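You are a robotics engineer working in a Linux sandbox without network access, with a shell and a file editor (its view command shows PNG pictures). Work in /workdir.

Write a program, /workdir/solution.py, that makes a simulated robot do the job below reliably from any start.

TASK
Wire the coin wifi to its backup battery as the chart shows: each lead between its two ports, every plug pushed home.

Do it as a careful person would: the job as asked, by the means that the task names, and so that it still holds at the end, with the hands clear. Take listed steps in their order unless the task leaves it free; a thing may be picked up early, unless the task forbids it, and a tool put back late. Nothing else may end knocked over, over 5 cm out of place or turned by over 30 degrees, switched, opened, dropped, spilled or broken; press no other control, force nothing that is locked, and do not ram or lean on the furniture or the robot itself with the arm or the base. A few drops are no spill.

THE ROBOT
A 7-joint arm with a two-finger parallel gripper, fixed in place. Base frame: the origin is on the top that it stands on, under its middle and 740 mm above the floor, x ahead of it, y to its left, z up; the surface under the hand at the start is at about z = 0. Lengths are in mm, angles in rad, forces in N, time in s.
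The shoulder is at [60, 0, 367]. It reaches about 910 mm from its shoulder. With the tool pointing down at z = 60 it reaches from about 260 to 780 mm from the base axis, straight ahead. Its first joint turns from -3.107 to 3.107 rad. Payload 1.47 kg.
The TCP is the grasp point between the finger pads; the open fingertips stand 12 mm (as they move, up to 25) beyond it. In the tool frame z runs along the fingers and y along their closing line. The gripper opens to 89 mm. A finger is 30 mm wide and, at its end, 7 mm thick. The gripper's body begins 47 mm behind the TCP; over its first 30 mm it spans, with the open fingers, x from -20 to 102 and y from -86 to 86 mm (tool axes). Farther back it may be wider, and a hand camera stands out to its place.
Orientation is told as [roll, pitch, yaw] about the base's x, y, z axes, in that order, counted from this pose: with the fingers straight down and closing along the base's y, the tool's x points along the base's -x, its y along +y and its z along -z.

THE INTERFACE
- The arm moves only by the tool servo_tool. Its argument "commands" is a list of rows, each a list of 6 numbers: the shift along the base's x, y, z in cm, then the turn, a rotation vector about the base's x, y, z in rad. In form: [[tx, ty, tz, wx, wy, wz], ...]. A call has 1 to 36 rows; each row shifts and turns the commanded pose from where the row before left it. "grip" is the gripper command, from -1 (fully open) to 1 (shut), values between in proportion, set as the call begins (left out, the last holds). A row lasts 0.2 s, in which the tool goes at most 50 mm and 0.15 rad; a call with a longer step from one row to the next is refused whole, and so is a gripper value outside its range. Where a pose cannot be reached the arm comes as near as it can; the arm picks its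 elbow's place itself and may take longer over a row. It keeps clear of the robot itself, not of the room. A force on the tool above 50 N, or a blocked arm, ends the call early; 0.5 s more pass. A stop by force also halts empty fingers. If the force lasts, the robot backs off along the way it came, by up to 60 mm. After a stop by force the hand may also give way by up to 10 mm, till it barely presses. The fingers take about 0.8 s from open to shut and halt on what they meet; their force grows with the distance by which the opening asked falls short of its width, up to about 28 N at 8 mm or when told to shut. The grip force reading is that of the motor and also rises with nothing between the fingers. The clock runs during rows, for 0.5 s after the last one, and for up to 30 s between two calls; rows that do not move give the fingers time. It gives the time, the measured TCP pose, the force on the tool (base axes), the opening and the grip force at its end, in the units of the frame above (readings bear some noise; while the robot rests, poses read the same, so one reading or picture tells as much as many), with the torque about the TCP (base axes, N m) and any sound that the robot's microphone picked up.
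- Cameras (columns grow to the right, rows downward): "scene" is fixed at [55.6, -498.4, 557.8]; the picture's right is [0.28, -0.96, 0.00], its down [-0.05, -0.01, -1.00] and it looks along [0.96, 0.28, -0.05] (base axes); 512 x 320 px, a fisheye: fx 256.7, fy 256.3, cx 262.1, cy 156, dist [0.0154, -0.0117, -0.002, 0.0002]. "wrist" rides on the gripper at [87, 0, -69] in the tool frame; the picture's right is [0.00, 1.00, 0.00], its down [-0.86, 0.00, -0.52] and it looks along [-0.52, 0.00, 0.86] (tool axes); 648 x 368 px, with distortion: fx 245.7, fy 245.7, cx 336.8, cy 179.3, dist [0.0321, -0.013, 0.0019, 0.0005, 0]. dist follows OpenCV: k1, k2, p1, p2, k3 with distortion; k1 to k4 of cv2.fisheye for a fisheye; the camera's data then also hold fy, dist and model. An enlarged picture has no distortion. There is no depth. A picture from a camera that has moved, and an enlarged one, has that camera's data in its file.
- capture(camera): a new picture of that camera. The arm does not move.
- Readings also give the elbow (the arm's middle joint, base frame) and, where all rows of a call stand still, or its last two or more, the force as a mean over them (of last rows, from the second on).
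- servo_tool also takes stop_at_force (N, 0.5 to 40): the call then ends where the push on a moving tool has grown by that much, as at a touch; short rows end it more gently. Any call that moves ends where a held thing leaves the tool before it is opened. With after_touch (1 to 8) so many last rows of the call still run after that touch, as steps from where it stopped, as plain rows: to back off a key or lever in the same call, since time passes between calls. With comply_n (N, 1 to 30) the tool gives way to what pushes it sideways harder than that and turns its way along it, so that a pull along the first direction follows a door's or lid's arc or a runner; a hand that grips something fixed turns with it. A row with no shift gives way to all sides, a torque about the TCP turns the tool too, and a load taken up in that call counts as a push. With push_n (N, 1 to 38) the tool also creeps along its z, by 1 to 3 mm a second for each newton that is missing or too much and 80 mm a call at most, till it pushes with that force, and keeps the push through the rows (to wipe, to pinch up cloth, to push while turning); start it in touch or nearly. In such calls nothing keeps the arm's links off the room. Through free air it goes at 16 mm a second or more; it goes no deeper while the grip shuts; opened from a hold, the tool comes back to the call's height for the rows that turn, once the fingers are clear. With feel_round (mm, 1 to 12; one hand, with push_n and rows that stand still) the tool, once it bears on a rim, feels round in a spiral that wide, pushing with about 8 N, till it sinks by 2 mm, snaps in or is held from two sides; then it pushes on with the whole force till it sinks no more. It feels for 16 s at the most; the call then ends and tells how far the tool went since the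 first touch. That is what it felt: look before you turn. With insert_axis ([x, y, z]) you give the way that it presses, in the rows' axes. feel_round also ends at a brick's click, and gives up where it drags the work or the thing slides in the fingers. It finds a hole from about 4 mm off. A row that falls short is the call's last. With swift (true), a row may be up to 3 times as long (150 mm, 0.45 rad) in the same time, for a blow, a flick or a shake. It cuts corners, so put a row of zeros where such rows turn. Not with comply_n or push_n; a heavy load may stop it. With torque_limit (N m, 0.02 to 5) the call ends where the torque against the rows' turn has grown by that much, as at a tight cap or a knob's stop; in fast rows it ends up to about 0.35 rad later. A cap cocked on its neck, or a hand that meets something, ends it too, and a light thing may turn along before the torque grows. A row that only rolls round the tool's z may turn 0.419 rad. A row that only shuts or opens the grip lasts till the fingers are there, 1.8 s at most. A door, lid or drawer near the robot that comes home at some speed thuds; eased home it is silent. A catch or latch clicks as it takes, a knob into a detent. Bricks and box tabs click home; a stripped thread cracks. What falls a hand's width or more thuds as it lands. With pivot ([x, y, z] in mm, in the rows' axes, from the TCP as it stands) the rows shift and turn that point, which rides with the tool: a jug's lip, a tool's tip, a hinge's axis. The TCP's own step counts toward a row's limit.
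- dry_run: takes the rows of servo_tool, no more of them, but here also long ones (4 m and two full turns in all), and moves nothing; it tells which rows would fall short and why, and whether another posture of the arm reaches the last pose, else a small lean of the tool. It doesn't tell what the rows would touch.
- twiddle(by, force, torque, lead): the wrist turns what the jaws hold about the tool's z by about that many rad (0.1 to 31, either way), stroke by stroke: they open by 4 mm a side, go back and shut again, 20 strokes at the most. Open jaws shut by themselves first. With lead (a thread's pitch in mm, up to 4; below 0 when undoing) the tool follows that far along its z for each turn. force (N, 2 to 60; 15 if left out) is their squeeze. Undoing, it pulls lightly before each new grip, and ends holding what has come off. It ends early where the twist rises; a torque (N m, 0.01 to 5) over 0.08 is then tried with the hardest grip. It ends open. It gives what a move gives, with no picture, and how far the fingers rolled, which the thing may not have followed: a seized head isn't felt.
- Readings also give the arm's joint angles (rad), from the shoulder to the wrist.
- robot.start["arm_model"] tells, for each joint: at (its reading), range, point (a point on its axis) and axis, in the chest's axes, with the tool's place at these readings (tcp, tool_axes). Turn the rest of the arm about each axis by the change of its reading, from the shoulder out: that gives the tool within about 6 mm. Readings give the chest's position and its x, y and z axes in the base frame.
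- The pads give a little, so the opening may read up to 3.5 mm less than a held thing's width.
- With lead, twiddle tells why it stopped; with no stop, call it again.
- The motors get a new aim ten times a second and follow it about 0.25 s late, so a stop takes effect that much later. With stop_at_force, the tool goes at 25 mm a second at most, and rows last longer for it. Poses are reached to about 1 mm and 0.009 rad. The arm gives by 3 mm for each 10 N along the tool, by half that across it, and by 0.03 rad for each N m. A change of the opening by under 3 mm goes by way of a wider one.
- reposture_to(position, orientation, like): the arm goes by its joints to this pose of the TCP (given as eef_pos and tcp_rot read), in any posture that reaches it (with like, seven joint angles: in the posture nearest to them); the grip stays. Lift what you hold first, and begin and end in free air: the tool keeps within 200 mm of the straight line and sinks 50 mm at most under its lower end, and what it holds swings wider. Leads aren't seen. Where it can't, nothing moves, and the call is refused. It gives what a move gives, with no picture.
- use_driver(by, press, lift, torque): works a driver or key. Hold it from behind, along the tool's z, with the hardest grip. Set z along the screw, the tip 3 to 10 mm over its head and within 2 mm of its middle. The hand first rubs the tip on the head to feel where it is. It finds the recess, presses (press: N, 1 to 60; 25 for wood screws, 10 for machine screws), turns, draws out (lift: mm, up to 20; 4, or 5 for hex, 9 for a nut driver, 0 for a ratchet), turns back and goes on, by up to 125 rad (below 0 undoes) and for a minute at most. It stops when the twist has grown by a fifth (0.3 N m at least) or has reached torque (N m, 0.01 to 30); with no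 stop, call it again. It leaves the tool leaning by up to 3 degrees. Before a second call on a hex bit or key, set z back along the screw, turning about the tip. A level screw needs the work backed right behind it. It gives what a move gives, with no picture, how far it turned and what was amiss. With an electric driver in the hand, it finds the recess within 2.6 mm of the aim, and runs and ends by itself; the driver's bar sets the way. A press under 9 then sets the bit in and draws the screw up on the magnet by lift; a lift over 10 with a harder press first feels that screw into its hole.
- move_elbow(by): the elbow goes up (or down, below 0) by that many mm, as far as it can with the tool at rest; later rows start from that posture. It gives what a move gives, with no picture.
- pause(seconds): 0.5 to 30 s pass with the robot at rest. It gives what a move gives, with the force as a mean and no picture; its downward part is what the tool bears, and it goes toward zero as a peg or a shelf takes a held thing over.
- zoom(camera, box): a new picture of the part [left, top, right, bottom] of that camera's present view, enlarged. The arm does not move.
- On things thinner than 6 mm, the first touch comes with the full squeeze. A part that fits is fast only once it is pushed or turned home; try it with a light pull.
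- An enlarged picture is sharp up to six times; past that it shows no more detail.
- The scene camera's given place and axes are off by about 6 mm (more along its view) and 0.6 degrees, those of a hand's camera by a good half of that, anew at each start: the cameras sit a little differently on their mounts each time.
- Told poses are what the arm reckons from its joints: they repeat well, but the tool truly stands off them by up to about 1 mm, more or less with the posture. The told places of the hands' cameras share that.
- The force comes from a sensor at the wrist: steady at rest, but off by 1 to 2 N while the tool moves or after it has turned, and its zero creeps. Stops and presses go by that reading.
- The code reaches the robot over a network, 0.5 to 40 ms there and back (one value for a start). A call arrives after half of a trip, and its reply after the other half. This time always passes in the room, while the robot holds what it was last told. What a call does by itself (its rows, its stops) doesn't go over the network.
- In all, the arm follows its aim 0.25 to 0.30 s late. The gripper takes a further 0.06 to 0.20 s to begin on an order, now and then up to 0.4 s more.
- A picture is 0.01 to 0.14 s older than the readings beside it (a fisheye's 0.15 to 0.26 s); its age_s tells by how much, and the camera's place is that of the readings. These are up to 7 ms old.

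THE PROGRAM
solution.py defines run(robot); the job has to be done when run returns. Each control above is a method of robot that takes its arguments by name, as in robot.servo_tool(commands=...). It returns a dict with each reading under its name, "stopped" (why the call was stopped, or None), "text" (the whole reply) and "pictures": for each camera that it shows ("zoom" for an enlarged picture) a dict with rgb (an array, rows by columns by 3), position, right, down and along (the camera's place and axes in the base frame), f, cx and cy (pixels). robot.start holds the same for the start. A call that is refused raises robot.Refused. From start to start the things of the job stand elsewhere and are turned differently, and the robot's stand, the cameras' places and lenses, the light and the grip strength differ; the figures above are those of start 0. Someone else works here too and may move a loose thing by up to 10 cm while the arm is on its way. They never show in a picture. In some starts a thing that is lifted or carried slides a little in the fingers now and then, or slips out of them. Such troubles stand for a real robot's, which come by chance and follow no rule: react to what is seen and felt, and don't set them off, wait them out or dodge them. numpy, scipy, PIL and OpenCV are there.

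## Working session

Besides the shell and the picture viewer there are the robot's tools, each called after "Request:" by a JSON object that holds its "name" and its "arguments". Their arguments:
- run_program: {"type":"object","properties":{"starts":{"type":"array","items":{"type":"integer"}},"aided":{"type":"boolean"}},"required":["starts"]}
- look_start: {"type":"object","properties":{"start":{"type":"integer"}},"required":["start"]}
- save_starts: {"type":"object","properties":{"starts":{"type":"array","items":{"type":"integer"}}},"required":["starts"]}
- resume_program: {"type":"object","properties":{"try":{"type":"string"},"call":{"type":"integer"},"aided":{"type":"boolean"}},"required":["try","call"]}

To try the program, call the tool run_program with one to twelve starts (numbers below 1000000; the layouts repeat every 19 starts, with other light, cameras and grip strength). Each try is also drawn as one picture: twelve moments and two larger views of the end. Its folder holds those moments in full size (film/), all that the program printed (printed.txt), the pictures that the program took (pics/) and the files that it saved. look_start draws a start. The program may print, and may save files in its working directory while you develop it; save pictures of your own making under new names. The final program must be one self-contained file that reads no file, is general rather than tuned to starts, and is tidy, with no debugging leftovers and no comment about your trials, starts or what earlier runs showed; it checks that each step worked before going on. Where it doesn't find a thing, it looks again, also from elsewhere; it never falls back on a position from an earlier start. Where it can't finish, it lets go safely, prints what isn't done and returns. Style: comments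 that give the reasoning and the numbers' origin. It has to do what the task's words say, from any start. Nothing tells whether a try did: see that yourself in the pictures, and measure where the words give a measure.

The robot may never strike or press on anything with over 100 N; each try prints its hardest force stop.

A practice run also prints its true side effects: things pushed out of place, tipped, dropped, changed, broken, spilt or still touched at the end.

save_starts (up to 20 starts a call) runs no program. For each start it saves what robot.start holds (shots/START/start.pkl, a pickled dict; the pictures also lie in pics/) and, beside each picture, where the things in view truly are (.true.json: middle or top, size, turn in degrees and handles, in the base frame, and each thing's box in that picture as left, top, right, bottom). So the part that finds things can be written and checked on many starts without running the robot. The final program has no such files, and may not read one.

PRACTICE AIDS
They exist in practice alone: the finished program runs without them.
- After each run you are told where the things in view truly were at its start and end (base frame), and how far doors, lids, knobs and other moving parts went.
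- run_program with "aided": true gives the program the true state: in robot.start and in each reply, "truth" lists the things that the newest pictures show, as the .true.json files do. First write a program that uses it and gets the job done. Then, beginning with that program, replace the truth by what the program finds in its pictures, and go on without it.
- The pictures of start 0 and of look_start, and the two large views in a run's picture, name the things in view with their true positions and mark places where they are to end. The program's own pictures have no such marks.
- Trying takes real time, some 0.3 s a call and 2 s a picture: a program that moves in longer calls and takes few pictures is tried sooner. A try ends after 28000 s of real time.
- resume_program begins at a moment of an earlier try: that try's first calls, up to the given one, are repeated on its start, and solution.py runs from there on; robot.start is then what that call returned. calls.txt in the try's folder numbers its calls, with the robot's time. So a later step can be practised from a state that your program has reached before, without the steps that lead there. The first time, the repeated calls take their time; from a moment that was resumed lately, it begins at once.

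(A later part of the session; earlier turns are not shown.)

View /workdir/w/m.jpg

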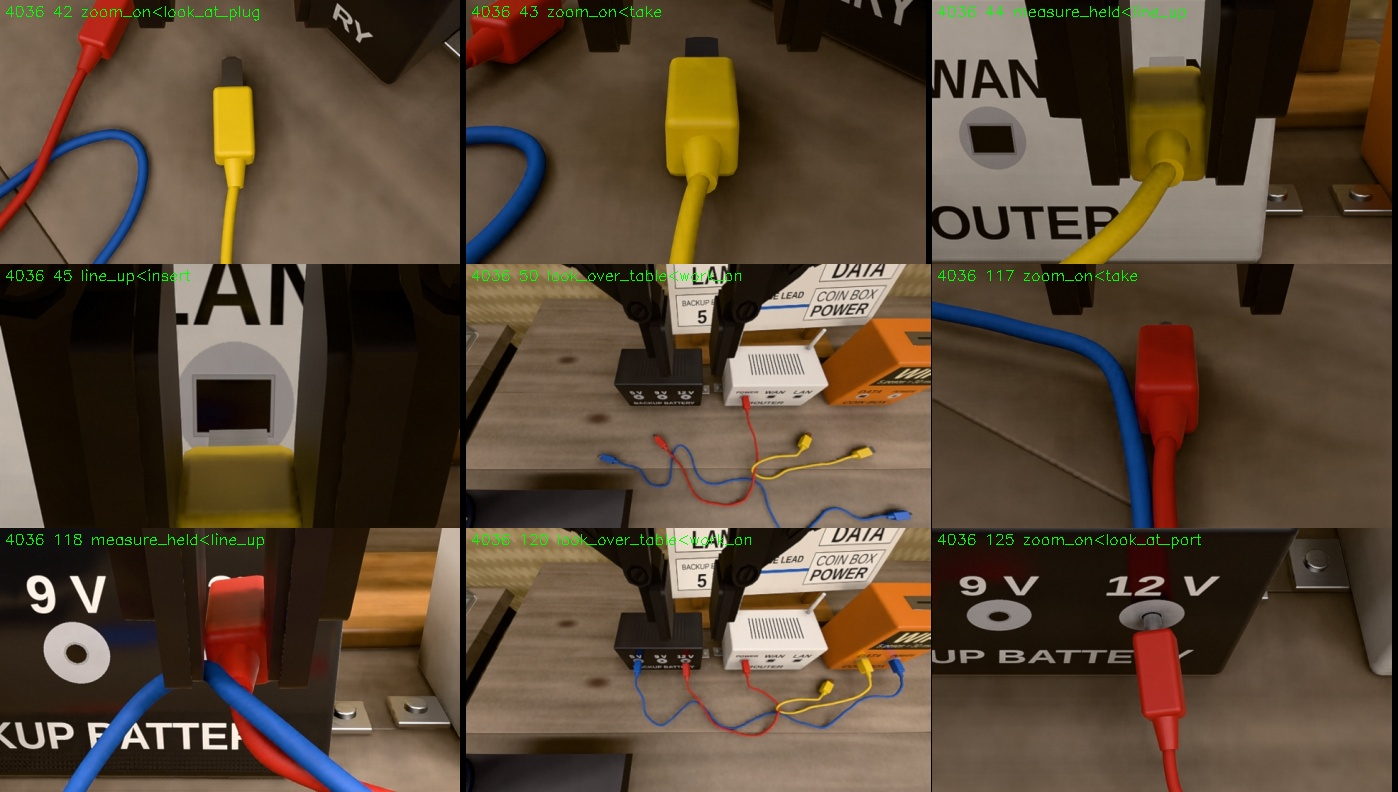

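```bash
cd /workdir/w; wc -l src/*.py; cat src/a_head.py src/b_kin.py src/c_arm.py
```

```text
  180 src/a_head.py
  128 src/b_kin.py
  194 src/c_arm.py
  147 src/d_view.py
   56 src/e_dev.py
  161 src/f_port.py
  143 src/g_plug.py
   88 src/h_map.py
  719 src/i_job.py
 1816 total
"""Wire the coin wifi to its backup battery.

The battery, the router and the coin box are screwed to the table in a row, and
three leads lie loose in front of them. With the wrist camera alone the program
  1. finds the row, then every port, and with the ports calibrates the camera;
  2. looks over the table, takes a plug by its sides, measures how it sits in the
     fingers, and pushes it into its port until it is heard to snap home;
  3. first moves a plug that is covered, hemmed in or awkward to reach to a better place;
  4. checks all six ports by sight at the end, and redoes what is not seated.
Lengths are in mm, angles in rad and forces in N, in the base frame unless stated.
"""
from dataclasses import dataclass
from itertools import islice

import cv2
import numpy as np
from scipy import ndimage
from scipy.optimize import least_squares
from scipy.sparse.csgraph import dijkstra
from scipy.spatial.distance import cdist
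from scipy.spatial.transform import Rotation

# ------------------------------------------------------------------ the job

# The chart: lead -> its (device, port) on the left and on the right, seen from the front.
CHART = {
    "red": (("battery", "12 V"), ("router", "POWER")),
    "yellow": (("router", "LAN"), ("coin box", "DATA")),
    "blue": (("battery", "5 V"), ("coin box", "POWER")),
}


@dataclass(frozen=True)
class DeviceType:
    """A device's casing. Offsets run to the right, seen from the front."""
    colour: str
    width: float
    depth: float
    height: float
    row_offset: float   # from the router, roughly; it only guides the first search
    ports: dict         # label -> offset from the middle of the front


# Sizes of casings, ports and plugs are triangulated from wrist pictures.
DEVICES = {
    "battery": DeviceType("black", 170, 90, 100, -230, {"5 V": -50, "9 V": 0, "12 V": 50}),
    "router": DeviceType("white", 180, 100, 94, 0, {"POWER": -55, "WAN": 0, "LAN": 55}),
    "coin box": DeviceType("orange", 140, 110, 164, 220, {"DATA": -33, "POWER": 33}),
}
FLAT_PORTS = ("WAN", "LAN", "DATA")   # oblong holes; the others are round
PORT_HEIGHT = 50.0
RING_RADIUS = 10.5                    # the grey ring printed round every hole


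@dataclass(frozen=True)
class PlugType:
    """A plug's frame: origin in the middle of the body's front, x along the pin, z up."""
    half: float     # half the side of the square body
    length: float   # of the body
    pin: float      # how far the pin or tongue stands out
    boot: float     # radius of the boot where it leaves the body


PLUGS = {
    "red": PlugType(6.5, 28.0, 10.0, 4.0),
    "yellow": PlugType(7.5, 28.0, 13.0, 4.3),
    "blue": PlugType(6.5, 28.0, 10.0, 4.0),
}
MIDDLE = np.array([-14.0, 0.0, 0.0])  # of the body
BOOT_LENGTH, BOOT_END = 10.0, 2.8     # the tapered boot behind the body, its end radius
WIRE_RADIUS = 2.0

# ----------------------------------------------------------------- the hand

# The hand leans forward by this much while it holds a level plug. A housing stands out
# 57 mm on the side away from the camera, 100 mm above the plug, and would meet the tall
# coin box below 22 degrees.
LEAN = np.radians(25)
# The middle of the fingertips' end edge in the tool frame (found by touching the table;
# it holds for openings up to 30 mm).
TIP = np.array([0.0, 0.0, 25.4])
FINGER_WIDTH = 30.0
FULL_GAP = 89.0
FINGER_THICKNESS = 7.0

# ----------------------------------------------------------------- geometry

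UP = np.array([0.0, 0.0, 1.0])
TOOL_DOWN = np.diag([-1.0, 1.0, -1.0])   # the tool's axes at roll = pitch = yaw = 0


class Trouble(Exception):
    """A step did not work; the message tells what was seen or felt."""


def unit(v):
    return v / np.linalg.norm(v, axis=-1, keepdims=True)


def wrap(angle):
    return (angle + np.pi) % (2 * np.pi) - np.pi


def level(heading):
    """The level unit vector with this azimuth."""
    return np.array([np.cos(heading), np.sin(heading), 0.0])


def azimuth(v):
    return np.arctan2(v[..., 1], v[..., 0])


def turn(axis, angle):
    """Rotation matrix about "x", "y" or "z"; an array of angles gives a stack of them."""
    angle = np.asarray(angle, float)
    k = "xyz".index(axis)
    i, j = (k + 1) % 3, (k + 2) % 3
    m = np.zeros(angle.shape + (3, 3))
    m[..., k, k] = 1
    m[..., i, i] = m[..., j, j] = np.cos(angle)
    m[..., j, i] = np.sin(angle)
    m[..., i, j] = -np.sin(angle)
    return m


def grid(*axes):
    """All combinations of the given coordinates, one per row."""
    return np.stack(np.meshgrid(*axes, indexing="ij"), -1).reshape(-1, len(axes)).astype(float)


class Pose:
    """A frame: origin p and axes R (columns). a @ b is b, given in a, seen from outside."""

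    def __init__(self, p=(0, 0, 0), R=None):
        self.p = np.array(p, float)
        self.R = np.eye(3) if R is None else R

    @staticmethod
    def from_vector(v):
        """From a shift and a rotation vector."""
        return Pose(v[:3], Rotation.from_rotvec(v[3:6]).as_matrix())

    def __matmul__(self, other):
        return Pose(self.out(other.p), self.R @ other.R)

    def inverse(self):
        return Pose(-self.R.T @ self.p, self.R.T)

    def out(self, points):
        """Points given in this frame, in outer coordinates."""
        return np.asarray(points, float) @ self.R.T + self.p

    def into(self, points):
        return (np.asarray(points, float) - self.p) @ self.R

    def shifted(self, by):
        return Pose(self.p + by, self.R)

    def step_to(self, other):
        """Shift and rotation vector, in outer axes, that lead to the other pose."""
        return other.p - self.p, Rotation.from_matrix(other.R @ self.R.T).as_rotvec()

    def toward(self, other, part):
        shift, spin = self.step_to(other)
        return Pose(self.p + part * shift, Rotation.from_rotvec(part * spin).as_matrix() @ self.R)

    @property
    def ahead(self):
        return self.R[:, 0]

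    @property
    def heading(self):
        return azimuth(self.ahead)


def hand_axes(heading, lean):
    """Tool axes with the camera looking toward this azimuth and the fingers leaning that way."""
    return turn("z", heading) @ turn("y", -lean) @ TOOL_DOWN


# --------------------------------------------------------------- kinematics

class Kinematics:
    """The arm's joints turn about z, y, z, y, z, y, z when it stands straight up."""

    def __init__(self, start):
        model = start["arm_model"]
        points = np.array(model["point"] + [model["tcp"]], float)
        axes = np.array(model["axis"], float)
        for i, angle in enumerate(model["at"]):   # turn every joint back to zero
            back = Rotation.from_rotvec(-angle * unit(axes[i]))
            points[i + 1:] = points[i] + back.apply(points[i + 1:] - points[i])
            axes = back.apply(axes)
        self.shoulder = points[1] + start["chest position"]
        self.upper, self.fore, self.hand = np.diff(points[[1, 3, 5, 7]], axis=0) * [1, 0, 1]
        self.low, self.high = np.array(model["range"]).T

    def forward(self, q):
        """TCP, tool axes, elbow and wrist for one posture or a stack of them."""
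        upper = turn("z", q[..., 0]) @ turn("y", q[..., 1]) @ turn("z", q[..., 2])
        fore = upper @ turn("y", q[..., 3])
        hand = fore @ turn("z", q[..., 4]) @ turn("y", q[..., 5])
        elbow = self.shoulder + upper @ self.upper
        wrist = elbow + fore @ self.fore
        return wrist + hand @ self.hand, hand @ turn("z", q[..., 6] + np.pi), elbow, wrist

    def pose(self, q):
        return Pose(*self.forward(q)[:2])

    def slack(self, q):
        """How far the joint nearest to its end is from it."""
        return np.minimum(q - self.low, self.high - q).min(-1)

    def postures(self, pose):
        """The postures that reach a pose, with the last joint in steps of 2 degrees.

        That joint fixes the wrist's place, whose distance gives the elbow's bend. The arm
        then swings about the shoulder-wrist line till the forearm is square to joint 6.
        """
        q7 = np.linspace(-np.pi, np.pi, 180, endpoint=False)
        hand = pose.R @ turn("z", -q7 - np.pi)
        span = pose.p - hand @ self.hand - self.shoulder
        reach = np.linalg.norm(span, axis=1)
        a, b = np.linalg.norm(self.upper), np.linalg.norm(self.fore)
        straight = np.arctan2(*self.upper[::2]) - np.arctan2(*self.fore[::2])
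        found = []
        with np.errstate(invalid="ignore", divide="ignore"):   # NaN stands for out of reach
            q4 = straight + np.arccos((reach ** 2 - a * a - b * b) / (2 * a * b))
            bent = self.upper + turn("y", q4) @ self.fore
            slant = np.arctan2(bent[:, 0], bent[:, 2])
            aim = turn("z", azimuth(span)) @ turn("y", np.arccos(span[:, 2] / reach))
            x, y, z = np.einsum("nji,nj->in", aim, hand[:, :, 1])
            swing = np.arccos(-z / np.tan(q4 - slant) / np.hypot(x, y))
            for sign in (1, -1):
                upper = aim @ turn("z", np.arctan2(y, x) + sign * swing) @ turn("y", -slant)
                wrist = (upper @ turn("y", q4)).transpose(0, 2, 1) @ hand
                q = np.column_stack([
                    azimuth(upper[:, :, 2]), np.arccos(upper[:, 2, 2]),
                    np.arctan2(upper[:, 2, 1], -upper[:, 2, 0]), q4,
                    np.arctan2(-wrist[:, 0, 1], wrist[:, 1, 1]),
                    np.arctan2(-wrist[:, 2, 0], wrist[:, 2, 2]), q7])
                mirrored = q * [1, -1, 1, 1, 1, 1, 1]   # the shoulder's second solution
                mirrored[:, [0, 2]] = wrap(q[:, [0, 2]] + np.pi)
                found += [q, mirrored]
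            q = np.vstack(found)
            # Short straight moves need some travel left in every joint and in the elbow.
            return q[(self.slack(q) > 0.1) & (q[:, 3] > straight + 0.3)]


# Balls (x, y, z, radius; tool frame) that cover the nearly shut hand above its fingertips,
# from its outline in side and front pictures.
HAND_BALLS = np.vstack([
    grid([-8, 8], [-18, 18], [5, -12], [11]),       # fingers
    grid([0], [-28, 28], [-32], [16]),              # their links
    grid([0], [-48, 48], [-50], [17]),              # knuckles
    grid([0], [-27, 0, 27], [-70, -95], [29]),      # body
    grid([0], [-14, 14], [-125, -160], [39]),
    grid([-42], [0], [-92, -110], [19]),            # the housing opposite the camera
    [[93, 0, -82, 22], [62, 0, -105, 12]],          # camera and its stalk
    grid([0], [0], [-205, -245], [48]),             # wrist
])


MAST = ((-140, 145, 0), (-65, 220, 1000))   # on the robot's plate: lowest and highest corner


class Room:
    """What the arm has to keep off, as boxes."""

    def __init__(self):
        self.boxes = []
        self.add(Pose(), (-2000, -2000, -100), (2000, 2000, 0))   # table
        self.add(Pose(), (-140, -140, 0), (142, 220, 102))        # the plate under the robot
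        self.add(Pose(), (0, -65, 0), (120, 65, 400))             # the robot's column
        self.add(Pose(), *MAST)
        self.fixed = len(self.boxes)

    def add(self, frame, low, high):
        low, high = np.array(low, float), np.array(high, float)
        self.boxes.append((frame @ Pose((low + high) / 2), (high - low) / 2))

    def set_devices(self, fronts, plugs=()):
        """Fronts have their origin at the foot of the front's middle and x into the device."""
        del self.boxes[self.fixed:]
        for name, kind in DEVICES.items():
            self.add(fronts[name], (0, -kind.width / 2, 0), (kind.depth, kind.width / 2, kind.height))
        router = fronts["router"]
        self.add(router, (70, -90, 0), (105, 90, 170))         # its aerials
        # The chart (420 wide, 350 high) stands behind the row and the wall behind the
        # chart. Nothing needs doing there, so that whole zone is barred.
        self.add(router, (130, -420, 0), (400, 300, 360))
        self.add(router, (290, -2000, 0), (600, 2000, 2000))
        for plug in plugs:   # seated plugs, with the stiff first piece of their wire
            self.add(plug, (-50, -8, -8), (0, 8, 8))

    def clearance(self, centres, radii):
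        """Least gap between the room and the balls along the last-but-one axis."""
        gaps = []
        for frame, half in self.boxes:
            beyond = np.abs(frame.into(centres)) - half
            distance = np.linalg.norm(np.maximum(beyond, 0), axis=-1) + np.minimum(beyond.max(-1), 0)
            gaps.append((distance - radii).min(-1))
        return np.min(gaps, axis=0)

    def hand_clearance(self, pose):
        return self.clearance(pose.out(HAND_BALLS[:, :3]), HAND_BALLS[:, 3])


# ------------------------------------------------------------------- motion

STILL = [0.0] * 6
# Fingertips at this TCP height pass 25 mm over seated plugs and their arching wires.
TRAVEL_HEIGHT = 112.0
FOREARM_RADIUS = 65.0


class Arm:
    """Long moves go by planned postures, since the last joint cannot turn through the
    heading that faces away from the robot; short ones go in straight lines."""

    def __init__(self, robot):
        self.robot = robot
        self.kin = Kinematics(robot.start)
        self.room = Room()
        self.reading = robot.start
        self.bad_postures = []   # goals of moves that failed; later plans shun them
        self.at_rest = True
        self.sounds = ""
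        self.aim = self.pose     # the commanded pose, from which the rows of a call count

    @property
    def pose(self):
        spin = Rotation.from_euler("xyz", self.reading["tcp_rot"]).as_matrix()
        return Pose(self.reading["eef_pos"], spin @ TOOL_DOWN)

    @property
    def joints(self):
        return np.array(self.reading["joint angles"])

    @property
    def gap(self):
        return self.reading["finger_gap"]

    @property
    def force(self):
        return np.array(self.reading.get("mean force", self.reading["force"]))

    def servo(self, rows, **options):
        self.reading = self.robot.servo_tool(commands=[[float(v) for v in row] for row in rows], **options)
        self.at_rest = True
        self.sounds += str(self.reading.get("heard") or "")
        if self.reading["stopped"] or "out of reach" in self.reading:
            self.aim = self.pose
            return False
        return True

    def set_gap(self, gap):
        self.servo([STILL], grip=float(1 - 2 * gap / FULL_GAP))

    def slide(self, goal, speed=150.0, **options):
        """Go in a straight line (speed in mm/s); True if nothing ended the move early."""
        shift, spin = self.aim.step_to(goal)
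        count = np.ceil(max(np.linalg.norm(shift) / (0.2 * speed), np.linalg.norm(spin) / 0.12))
        count = int(np.clip(count, 1, 34))
        self.aim = goal
        return self.servo([np.r_[shift / 10, spin] / count] * count + [STILL], **options)

    def rise(self, height=TRAVEL_HEIGHT):
        if self.aim.p[2] < height - 3:
            self.slide(self.aim.shifted(UP * (height - self.aim.p[2])))

    def link_clearance(self, q):
        """For a stack of postures, the forearm's gap to the room and to the robot's shoulder."""
        _, _, elbow, wrist = self.kin.forward(q)
        forearm = elbow[:, None] + np.linspace(0, 1, 5)[:, None] * (wrist - elbow)[:, None]
        housing = self.kin.shoulder + turn("z", q[:, 0]) @ [0, 90, 0]   # it bulges out to the left
        to_shoulder = np.linalg.norm(forearm - housing[:, None], axis=-1).min(1) - 75
        return np.minimum(self.room.clearance(forearm, 0), to_shoulder) - FOREARM_RADIUS

    def options(self, pose, margin=3.0):
        """The collision-free postures for a pose, and a cost for each: low for a high
        elbow, an untwisted arm, joints far from their ends and a forearm far from the room."""
        if self.room.hand_clearance(pose) < margin:
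            return np.empty((0, 7)), np.empty(0)
        q = self.kin.postures(pose)
        elbow_height, gap = self.kin.forward(q)[2][:, 2], self.link_clearance(q)
        cost = (((660 - elbow_height) / 200) ** 2 + (q[:, 2] / 1.2) ** 2 + (q[:, 4] / 1.7) ** 4
                + 0.15 / self.kin.slack(q) + 20 / np.maximum(gap, 1))
        for bad in self.bad_postures:
            cost += 20 * ramp(np.linalg.norm(q - bad, axis=1), 1.2, 0)
        keep = (gap > 10) & (elbow_height > 330)
        return q[keep], cost[keep]

    def reaches(self, pose, margin=3.0):
        return len(self.options(pose, margin)[0]) > 0

    def plan(self, poses, from_here=False):
        """The cheapest unbroken chain of postures through the poses (or None), and its cost."""
        before, total, layers = self.joints[None], np.zeros(1), []
        for pose in poses:
            q, cost = self.options(pose)
            change = np.abs(before[:, None] - q[None])
            if layers or from_here:
                # Up to 0.9 rad a joint, the tool stays near the line between two poses.
                effort = np.where(change.max(-1) < 0.9, 3 * (change ** 2).sum(-1), np.inf)
            else:
                effort = 0.5 * np.linalg.norm(change[..., :6], axis=-1)   # spinning the hand is free
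            ways = total[:, None] + effort
            if not np.isfinite(ways).any():
                return None, np.inf
            layers.append((q, ways.argmin(0)))
            before, total = q, ways.min(0) + cost
        chain, index = [], total.argmin()
        for q, came_from in layers[::-1]:
            chain.append(q[index])
            index = came_from[index]
        return chain[::-1], total.min()

    def take_posture(self, q):
        place, axes, _, _ = self.kin.forward(q)
        try:
            self.reading = self.robot.reposture_to(
                position=place.tolist(), like=q.tolist(),
                orientation=Rotation.from_matrix(axes @ TOOL_DOWN).as_euler("xyz").tolist())
        except self.robot.Refused as refusal:
            self.bad_postures.append(q)
            raise Trouble(f"a move was refused: {refusal}") from None
        self.aim = Pose(place, axes)
        self.at_rest = False   # the call returns with the last few millimetres still to go
        if self.reading["stopped"] or np.linalg.norm(self.pose.p - place) > 10:
            self.aim = self.pose
            self.bad_postures.append(q)
            raise Trouble(f"a move ended early: {self.reading['stopped']}")

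    def settle(self):
        if not self.at_rest:
            self.servo([STILL])

    def sweep(self, start, end):
        """Along the even turn of all joints: the arm's gap to the room, the hand's
        height, and how far the fingers point down."""
        q = np.linspace(start, end, int(np.abs(end - start).max() / 0.06) + 3)
        place, axes, _, _ = self.kin.forward(q)
        balls = place[:, None] + HAND_BALLS[:, :3] @ axes.transpose(0, 2, 1)
        gap = np.minimum(self.room.clearance(balls, HAND_BALLS[:, 3]), self.link_clearance(q))
        return np.column_stack([gap, (balls[..., 2] - HAND_BALLS[:, 3]).min(1), -axes[:, 2, 2]])

    def route(self, goal):
        """Postures that lead to the goal: direct if that is clear, else by a small detour."""
        start = self.joints
        direct = self.sweep(start, goal)
        # A gap of 35 mm also covers wide open fingers, and a height of 90 mm clears the
        # leads. Where the start or the goal has less, that is the standard.
        needed = np.minimum([35, 90, 0.3], direct[[0, -1]].min(0) - [2, 5, 0.1])
        if (direct > needed).all():
            return [goal]
        offsets = np.random.default_rng(0).normal(size=(600, 7)) * np.linspace(0.1, 0.8, 600)[:, None]
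        for offset in offsets * [1, 1, 1, 1, 1, 1, 0.2]:
            for vias in ([(start + goal) / 2 + offset], [start + offset, goal + offset]):
                way = [start, *vias, goal]
                if (self.kin.slack(np.array(vias)).min() > 0.1
                        and all((self.sweep(a, b) > needed).all() for a, b in zip(way, way[1:]))):
                    return way[1:]
        self.bad_postures.append(goal)
        raise Trouble("there is no clear way for the arm")

    def travel(self, goal):
        """Bring the empty hand to a posture."""
        self.rise()
        for end in self.route(goal):
            self.swing(self.joints, end)

    def swing(self, start, end):
        """Turn the joints evenly, in halves where the tool's arc is more than reposture_to takes."""
        arc = self.kin.forward(np.linspace(start, end, 9))[0]
        bulge = np.linalg.norm(arc - np.linspace(arc[0], arc[-1], 9), axis=1).max()
        if bulge > 150 or arc[:, 2].min() < arc[[0, -1], 2].min() - 35:
            self.swing(start, (start + end) / 2)
            self.swing((start + end) / 2, end)
            return
        try:
            self.take_posture(end)
        except Trouble:
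            self.take_posture(start)   # away from whatever was in the way
            raise

    def go(self, poses):
        """Bring the empty hand to one of these poses, earlier and easier ones preferred."""
        poses = [pose for pose in poses if self.room.hand_clearance(pose) > 20]
        for _ in range(3):
            plans = [self.plan([pose]) for pose in poses]
            ranked = [(cost + 0.5 * k, k) for k, (chain, cost) in enumerate(plans) if chain]
            if not ranked:
                break
            try:
                self.travel(plans[min(ranked)[1]][0][0])
                return True
            except Trouble as trouble:
                print(f"Trying another way: {trouble}")
        return False
```

```bash
cd /workdir/w; cat src/d_view.py src/e_dev.py src/f_port.py
```

```text
# ----------------------------------------------------------------- pictures

GRAIN = 0.04   # added to the brightness, so that the grain in dark parts is not taken for colour


class View:
    """One wrist picture, with the means to look up what it shows at points in space."""

    def __init__(self, eye, picture, tool, gap):
        self.eye, self.tool, self.gap = eye, tool, gap
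        self.raw = np.asarray(picture["rgb"])
        axes = np.column_stack([picture["right"], picture["down"], picture["along"]])
        self.told = Pose(picture["position"], Rotation.from_matrix(axes).as_matrix())
        self.focal = np.array([picture["f"], picture.get("fy", picture["f"])])
        self.centre = np.array([picture["cx"], picture["cy"]])
        self.dist = np.array(picture.get("dist", np.zeros(5)), float)
        self.cache = {}
        self.unhidden = np.ones(self.raw.shape[:2], np.float32)
        # The fingers and their links block part of the view; opening draws their tips back.
        inner, tip = gap / 2 - 1, np.interp(gap, [30, 45, FULL_GAP], [TIP[2], 24, 12.4]) + 3
        finger = np.vstack([grid([-17, 17], [inner, inner + 16], [tip]),
                            grid([-17, 17], [inner - 3, inner + 55], [-50])])
        for side in (1, -1):
            self.hide(tool.out(finger * [1, side, 1]))

    @property
    def camera(self):
        return self.told @ self.eye.mount_error

    def project(self, points):
        local = self.camera.into(points)
        # The lens polynomial folds back far outside the picture; such points are clipped.
        flat = local[..., :2] / np.maximum(local[..., 2:], 1e-3)
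        x, y = np.moveaxis(np.clip(flat, [-1.6, -1.0], [1.6, 1.0]), -1, 0)
        k1, k2, p1, p2, k3 = self.dist
        r2 = x * x + y * y
        radial = 1 + r2 * (k1 + r2 * (k2 + r2 * k3))
        bent = np.stack([x * radial + 2 * p1 * x * y + p2 * (r2 + 2 * x * x),
                         y * radial + p1 * (r2 + 2 * y * y) + 2 * p2 * x * y], -1)
        return bent * self.focal + self.centre

    def sample(self, image, points):
        """The image's values at points in space; zero outside the picture."""
        pixels = np.moveaxis(self.project(points)[..., ::-1], -1, 0)
        return ndimage.map_coordinates(image, pixels, order=1, output=np.float32)

    @property
    def rgb(self):
        """White-balanced, 0 to 1, with the grain smoothed."""
        if "rgb" not in self.cache:
            smooth = cv2.GaussianBlur(self.raw.astype(np.float32) / 255, (0, 0), 0.7)
            self.cache["rgb"] = smooth * self.eye.gains.astype(np.float32)
        return self.cache["rgb"]

    def hide(self, corners):
        """Mark what lies behind a convex body as unseen."""
        cv2.fillConvexPoly(self.unhidden, cv2.convexHull(self.project(corners).round().astype(np.int32)), 0)

    def tint(self, colour):
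        """How strongly each pixel leans to a lead's colour: zero or less for grey and wood.

        Hues are near 3 (red), 27 (orange), 47 (yellow) and 218 degrees (blue). The wood's
        is near 32, so the measures for red and yellow are made to vanish there.
        """
        r, g, b = np.moveaxis(self.rgb, -1, 0)
        most = self.rgb.max(-1)
        if colour == "yellow":   # deep shadows on the wood turn yellowish, hence the 0.25
            return 1.5 * (g - b - 1.2 * np.abs(r - g)) / (most + 0.25)
        return (r - g - 1.5 * np.abs(g - b) if colour == "red" else b - r) / (most + GRAIN)

    def mask(self, colour):
        """How surely each pixel has the colour of a lead or a casing, 0 to 1."""
        if colour not in self.cache:
            r, g, b = np.moveaxis(self.rgb, -1, 0)
            most, least = self.rgb.max(-1), self.rgb.min(-1)
            usual = np.median(most)
            if colour in PLUGS:
                sure = ramp(self.tint(colour), 0.14, 0.32)
            elif colour == "orange":
                # Wood stays below 0.2; the coin box stays above 0.35 even where it mirrors a lamp.
                sure = ramp(np.minimum(r - g, 2 * (g - b)) / (most + GRAIN), 0.24, 0.32) * ramp(most / usual, 0.6, 1.2)
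            elif colour == "white":
                sure = ramp(least / (most + GRAIN), 0.7, 0.82) * ramp(least / usual, 0.6, 1.3)
            else:
                sure = ramp(most / usual, 0.85, 0.55)
            self.cache[colour] = sure
        return self.cache[colour]

    def other_leads(self, colour):
        return np.max([self.mask(other) for other in PLUGS if other != colour], axis=0)


def ramp(values, zero, one):
    return np.clip((values - zero) / (one - zero), 0, 1)


class Eye:
    """The wrist camera, with what is learnt about it during the run."""

    def __init__(self, arm):
        self.arm = arm
        self.mount_error = Pose()   # the true camera in the frame of the told one
        self.gains = np.ones(3)
        self.first = View(self, arm.robot.start["pictures"]["wrist"], arm.pose, arm.gap)
        self.mount = arm.pose.inverse() @ self.first.told

    def look(self):
        self.arm.settle()
        picture = self.arm.robot.capture(camera="wrist")["pictures"]["wrist"]
        return View(self, picture, self.arm.pose, self.arm.gap)

    def zoom(self, points):
        """An enlarged picture that holds these points."""
        self.arm.settle()
        # The camera rides on the tool, so the first view tells where they appear.
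        pixels = self.first.project(self.first.tool.out(self.arm.pose.into(points)))
        size = np.array(self.first.raw.shape[1::-1])
        half = size * np.clip((np.ptp(pixels, axis=0) / size).max(), 1 / 6, 0.9) / 2
        middle = np.clip((pixels.min(0) + pixels.max(0)) / 2, half, size - half)
        box = [int(round(v)) for v in np.r_[middle - half, middle + half]]
        picture = self.arm.robot.zoom(camera="wrist", box=box)["pictures"]["zoom"]
        return View(self, picture, self.arm.pose, self.arm.gap)

    def balance(self, views):
        """The brightest things in view, the chart and the router, are white."""
        pixels = np.vstack([view.raw.reshape(-1, 3) for view in views]).astype(float)
        pixels = pixels[pixels.max(1) < 250]
        white = np.median(pixels[pixels.min(1) >= np.percentile(pixels.min(1), 98)], axis=0)
        self.gains = white.mean() / white
        for view in views:
            view.cache.clear()

    def pose_to_see(self, target, heading, dip, distance):
        """The tool pose from which the camera looks at the target, dip below the level."""
        own_dip = np.arcsin(self.mount.R[2, 2])   # with the fingers straight down
        axes = hand_axes(heading, own_dip - dip)
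        place = target - distance * (np.cos(dip) * level(heading) - np.sin(dip) * UP)
        return Pose(place - axes @ self.mount.p, axes)


def share_of_colour(views, colour, points):
    """For each point, the share of the views that see it in which it has this colour."""
    seen = sum(view.sample(view.unhidden, points) for view in views)
    coloured = sum(view.sample(view.mask(colour) * view.unhidden, points) for view in views)
    return coloured / (seen + 0.2)


# ------------------------------------------------------ finding the devices

def fronts_in_row(row):
    """The rough front of every device, given the router's."""
    return {name: row @ Pose((0, -kind.row_offset, 0)) for name, kind in DEVICES.items()}


def match_row(views):
    """Where a black, a white and an orange box in a row explain the views best.

    Points inside a box show its colour from every side, so each box is tested near its
    foot and near its top. Returns a score (0 to 1) and the rough pose of every front.
    """
    cell, reach = 10.0, 36
    xs, ys = np.arange(-600, 1150, cell), np.arange(-1100, 1100, cell)
    solid = {}
    for name, kind in DEVICES.items():
        points = grid(xs, ys, [15, kind.height - 5]).reshape(len(xs), len(ys), 2, 3)
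        solid[name] = share_of_colour(views, kind.colour, points) @ np.float32([0.35, 0.65])
    steps = np.arange(-reach, reach + 1) * cell
    around = grid(steps, steps, [0]).reshape(len(steps), len(steps), 3)
    best_score, row = -1.0, None
    for heading in np.radians(np.arange(0, 360, 3)):
        local = around @ turn("z", heading)
        score = 1.0
        for name, kind in DEVICES.items():
            foot = (ramp(np.abs(local[..., 0] - kind.depth / 2) - kind.depth / 2, 5, -5)
                    * ramp(np.abs(local[..., 1] + kind.row_offset) - kind.width / 2, 5, -5))
            fill = cv2.filter2D(solid[name], -1, foot / foot.sum(), borderType=cv2.BORDER_CONSTANT)
            score = score * np.cbrt(np.maximum(fill, 0))
        i, j = np.unravel_index(score.argmax(), score.shape)
        if score[i, j] > best_score:
            best_score, row = score[i, j], Pose((xs[i], ys[j], 0), turn("z", heading))
    return best_score, fronts_in_row(row)


def find_row(arm, eye):
    """Look round from above the chart's height till the row of devices is made out."""
    views = [eye.first]
    arm.rise(430)
    base = arm.kin.shoulder * [1, 1, 0]
    outward = azimuth(arm.pose.p - base)
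    # Drawn in toward the robot, the hand is farther from the walls than where it began.
    place = base + 330 * level(outward) + 450 * UP
    for count, aside in enumerate(np.radians([45, -45, 100, -100, 160, 15, -15]), 1):
        if arm.go([Pose(place, hand_axes(outward + aside, 0.05))]):
            views.append(eye.look())
        if count >= 2:
            eye.balance(views)
            score, fronts = match_row(views)
            # A wrong place scores under 0.3; at first, more is asked, so that all of the row is seen.
            if score > (0.5 if count < 7 else 0.33):
                return fronts
    raise Trouble("the three devices were not found")


# ------------------------------------------------- ports, camera calibration

FACE_CELL = 0.4   # mm a pixel in straightened pictures of a device's front
MIDLINE = np.array([15.0, 0.0, 20.0])   # between the fingertips, on the camera's side (tool frame)


def port_pose(fronts, device, label):
    """The frame that a plug has when it is home in this port."""
    return fronts[device] @ Pose((0, -DEVICES[device].ports[label], PORT_HEIGHT))


def face_points(half_width, half_height):
    """A raster on a port frame's y-z plane."""
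    ys, zs = (np.arange(-round(half / FACE_CELL), round(half / FACE_CELL) + 1) * FACE_CELL
              for half in (half_width, half_height))
    return grid([0], ys, zs).reshape(len(ys), len(zs), 3)


def port_likeness(view, port, device, label, search, size=RING_RADIUS + 2):
    """Correlation with a drawn port, for shifts of up to `search` along the front.

    It uses the blue channel, in which the ring stands out from black and orange alike.
    """
    _, y, z = np.moveaxis(face_points(size, size), -1, 0)
    radius = np.hypot(y, z)
    rim = np.maximum(np.abs(y) - 6.4, np.abs(z) - 4.6) if label in FLAT_PORTS else radius - 3.1
    casing = 1.5 if DEVICES[device].colour == "white" else 0.0
    drawn = (ramp(rim, -0.5, 0.5) + (casing - 1) * ramp(radius - RING_RADIUS, -0.5, 0.5)).astype(np.float32)
    margin = round(search / FACE_CELL) * FACE_CELL + round(size / FACE_CELL) * FACE_CELL
    face = view.sample(view.rgb[..., 2], port.out(face_points(margin, margin)))
    return cv2.matchTemplate(face, drawn, cv2.TM_CCOEFF_NORMED)


def peak(likeness):
    """The best correlation and its shift in the port's frame, to a fraction of a cell."""
    inner = likeness[1:-1, 1:-1]
    i, j = np.array(np.unravel_index(inner.argmax(), inner.shape)) + 1
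    fine = [np.clip((a - c) / min(2 * (a - 2 * b + c), -1e-9), -1, 1)
            for a, b, c in (likeness[i - 1:i + 2, j], likeness[i, j - 1:j + 2])]
    cells = np.array([i, j]) + fine - (np.array(likeness.shape) - 1) / 2
    return likeness[i, j], np.r_[0, cells * FACE_CELL]


def sight_ports(view, fronts, device):
    """Sightings (view, device, label, pixel) of a device's ports; all of them or none."""
    ports = {label: port_pose(fronts, device, label) for label in DEVICES[device].ports}
    if unit(fronts[device].p - view.camera.p) @ fronts[device].ahead < 0.45:
        return []   # too grazing
    # The ports are sought together, so that neither a letter nor a neighbour passes for one.
    together = sum(ndimage.maximum_filter(port_likeness(view, port, device, label, 40), round(8 / FACE_CELL))
                   for label, port in ports.items())
    common = Pose(peak(together)[1])
    sightings = []
    for label, port in ports.items():
        score, shift = peak(port_likeness(view, port @ common, device, label, 9))
        place = (port @ common).out([shift])
        if score < 0.7 or view.sample(view.unhidden, place)[0] < 1:
            return []
        sightings.append((view, device, label, view.project(place)[0]))
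    return sightings


def sight_midline(view):
    """The picture column of the point midway between the fingertips, or None.

    It is taken from the dark fingers' outer edges against the table.
    """
    ys = np.arange(-30, 30, 0.1)
    strip = view.tool.out(grid(MIDLINE[:1], ys, MIDLINE[2] + np.arange(-2, 2.1, 0.25)))
    brightness = view.sample(view.rgb.max(-1), strip).reshape(len(ys), -1).mean(1)
    slope = ndimage.gaussian_filter1d(brightness, 3, order=1) / brightness.max()
    outer, edges = view.gap / 2 + FINGER_THICKNESS, []
    for side in (1, -1):
        outward = side * slope * (np.abs(ys - side * outer) < 5)
        edges.append(ys[outward.argmax()])
    if abs((edges[0] - edges[1]) / 2 - outer) > 1.5:
        return None
    return view.project(view.tool.out(MIDLINE + [0, np.mean(edges), 0]))[0]


def adjust(eye, fronts, sightings, midline=None):
    """Fit the fronts and the camera's mount to the sightings; returns the misses in mm.

    midline, a view with its column between the fingers, pins the mount sideways, which
    the ports alone leave uncertain by a millimetre or two.
    """
    rough = fronts["router"]

    def miss(view, place, pixel):
        return (view.project(place) - pixel) / view.focal * view.camera.into(place)[2]

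    def port_misses(x):
        eye.mount_error = Pose.from_vector(x)
        common, *own = (Pose((dx, dy, 0), turn("z", spin)) for dx, dy, spin in x[6:].reshape(-1, 3))
        for (name, front), change in zip(fronts_in_row(rough @ common).items(), own):
            fronts[name] = front @ change
        return np.array([miss(view, port_pose(fronts, device, label).p, pixel)
                         for view, device, label, pixel in sightings])

    # The mount is told to about 3 mm and 0.35 degrees; the arm's own errors blur each
    # sighting by about half a millimetre. A front that was not sighted follows the row.
    spread = np.r_[[3.0] * 3, [0.006] * 3, [100, 100, 0.3], [10, 10, 0.02] * len(DEVICES)]

    def residuals(x):
        rows = [port_misses(x).ravel() / 0.5, x / spread]
        if midline:
            view, column = midline
            rows.append(miss(view, view.tool.out(MIDLINE), column)[:1] / 0.1)
        return np.concatenate(rows)

    fit = least_squares(residuals, np.zeros(len(spread)), x_scale=spread, loss="soft_l1", f_scale=2.0)
    return np.linalg.norm(port_misses(fit.x), axis=1)


def register(eye, fronts, views):
    """Sight the ports in these views and adjust to them; returns the sightings that agree."""
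    def sight_all(guess):
        return [sighting for view in views for name in DEVICES for sighting in sight_ports(view, guess, name)]

    sightings = sight_all(fronts)
    if len({device for _, device, _, _ in sightings}) < len(DEVICES):
        # The rough row can be farther off, in depth and turn, than a search along the fronts covers.
        sightings = max((sight_all(fronts_in_row(fronts["router"] @ Pose((depth, 0, 0), turn("z", spin))))
                         for depth, spin in grid([0, -30, 30, -60, 60], [0, -0.1, 0.1])), key=len)
    if not sightings:
        return []
    return [sighting for sighting, miss in zip(sightings, adjust(eye, fronts, sightings)) if miss < 1.5]


def find_ports(arm, eye, fronts):
    """Refine the fronts from close views; from unlike sides these also give the mount."""
    views, sightings = [], []
    for farther in (0, 50, 100):
        # device, degrees aside, degrees of dip, distance
        for device, aside, dip, distance in (("router", 0, 50, 330), ("battery", -30, 35, 210),
                                             ("router", 0, 30, 200), ("coin box", 30, 35, 210)):
            arm.room.set_devices(fronts)
            front = fronts[device]
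            target = front.out((PORT_HEIGHT + 15) * UP)   # aimed high, the fingers do not hide the ports
            if not arm.go([eye.pose_to_see(target, front.heading + np.radians(angle), np.radians(dip), distance + farther)
                           for angle in sorted((-30, -15, 0, 15, 30), key=lambda a: abs(a - aside))]):
                continue
            views += [eye.look(), eye.zoom(front.out(grid([0], [-100, 100], [20, 80])))]
            sightings = register(eye, fronts, views)
        places = [{tuple(view.tool.p) for view, seen, _, _ in sightings if seen == name} for name in DEVICES]
        if min(map(len, places)) >= 2:
            break
    else:
        raise Trouble("the ports were not made out")
    router = fronts["router"]
    for aside in (0, -120, 120):
        if arm.go([eye.pose_to_see(router.out((-220, aside - 100, 0)), router.heading + np.radians(angle),
                                   np.radians(65), 300) for angle in (30, 0, 60, -30, -60)]):
            view = eye.zoom(arm.pose.out(MIDLINE + grid([0], [-34, 34], [0])))
            column = sight_midline(view)
            if column is not None:
                adjust(eye, fronts, sightings, (view, column))
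                break
    arm.room.set_devices(fronts)
```

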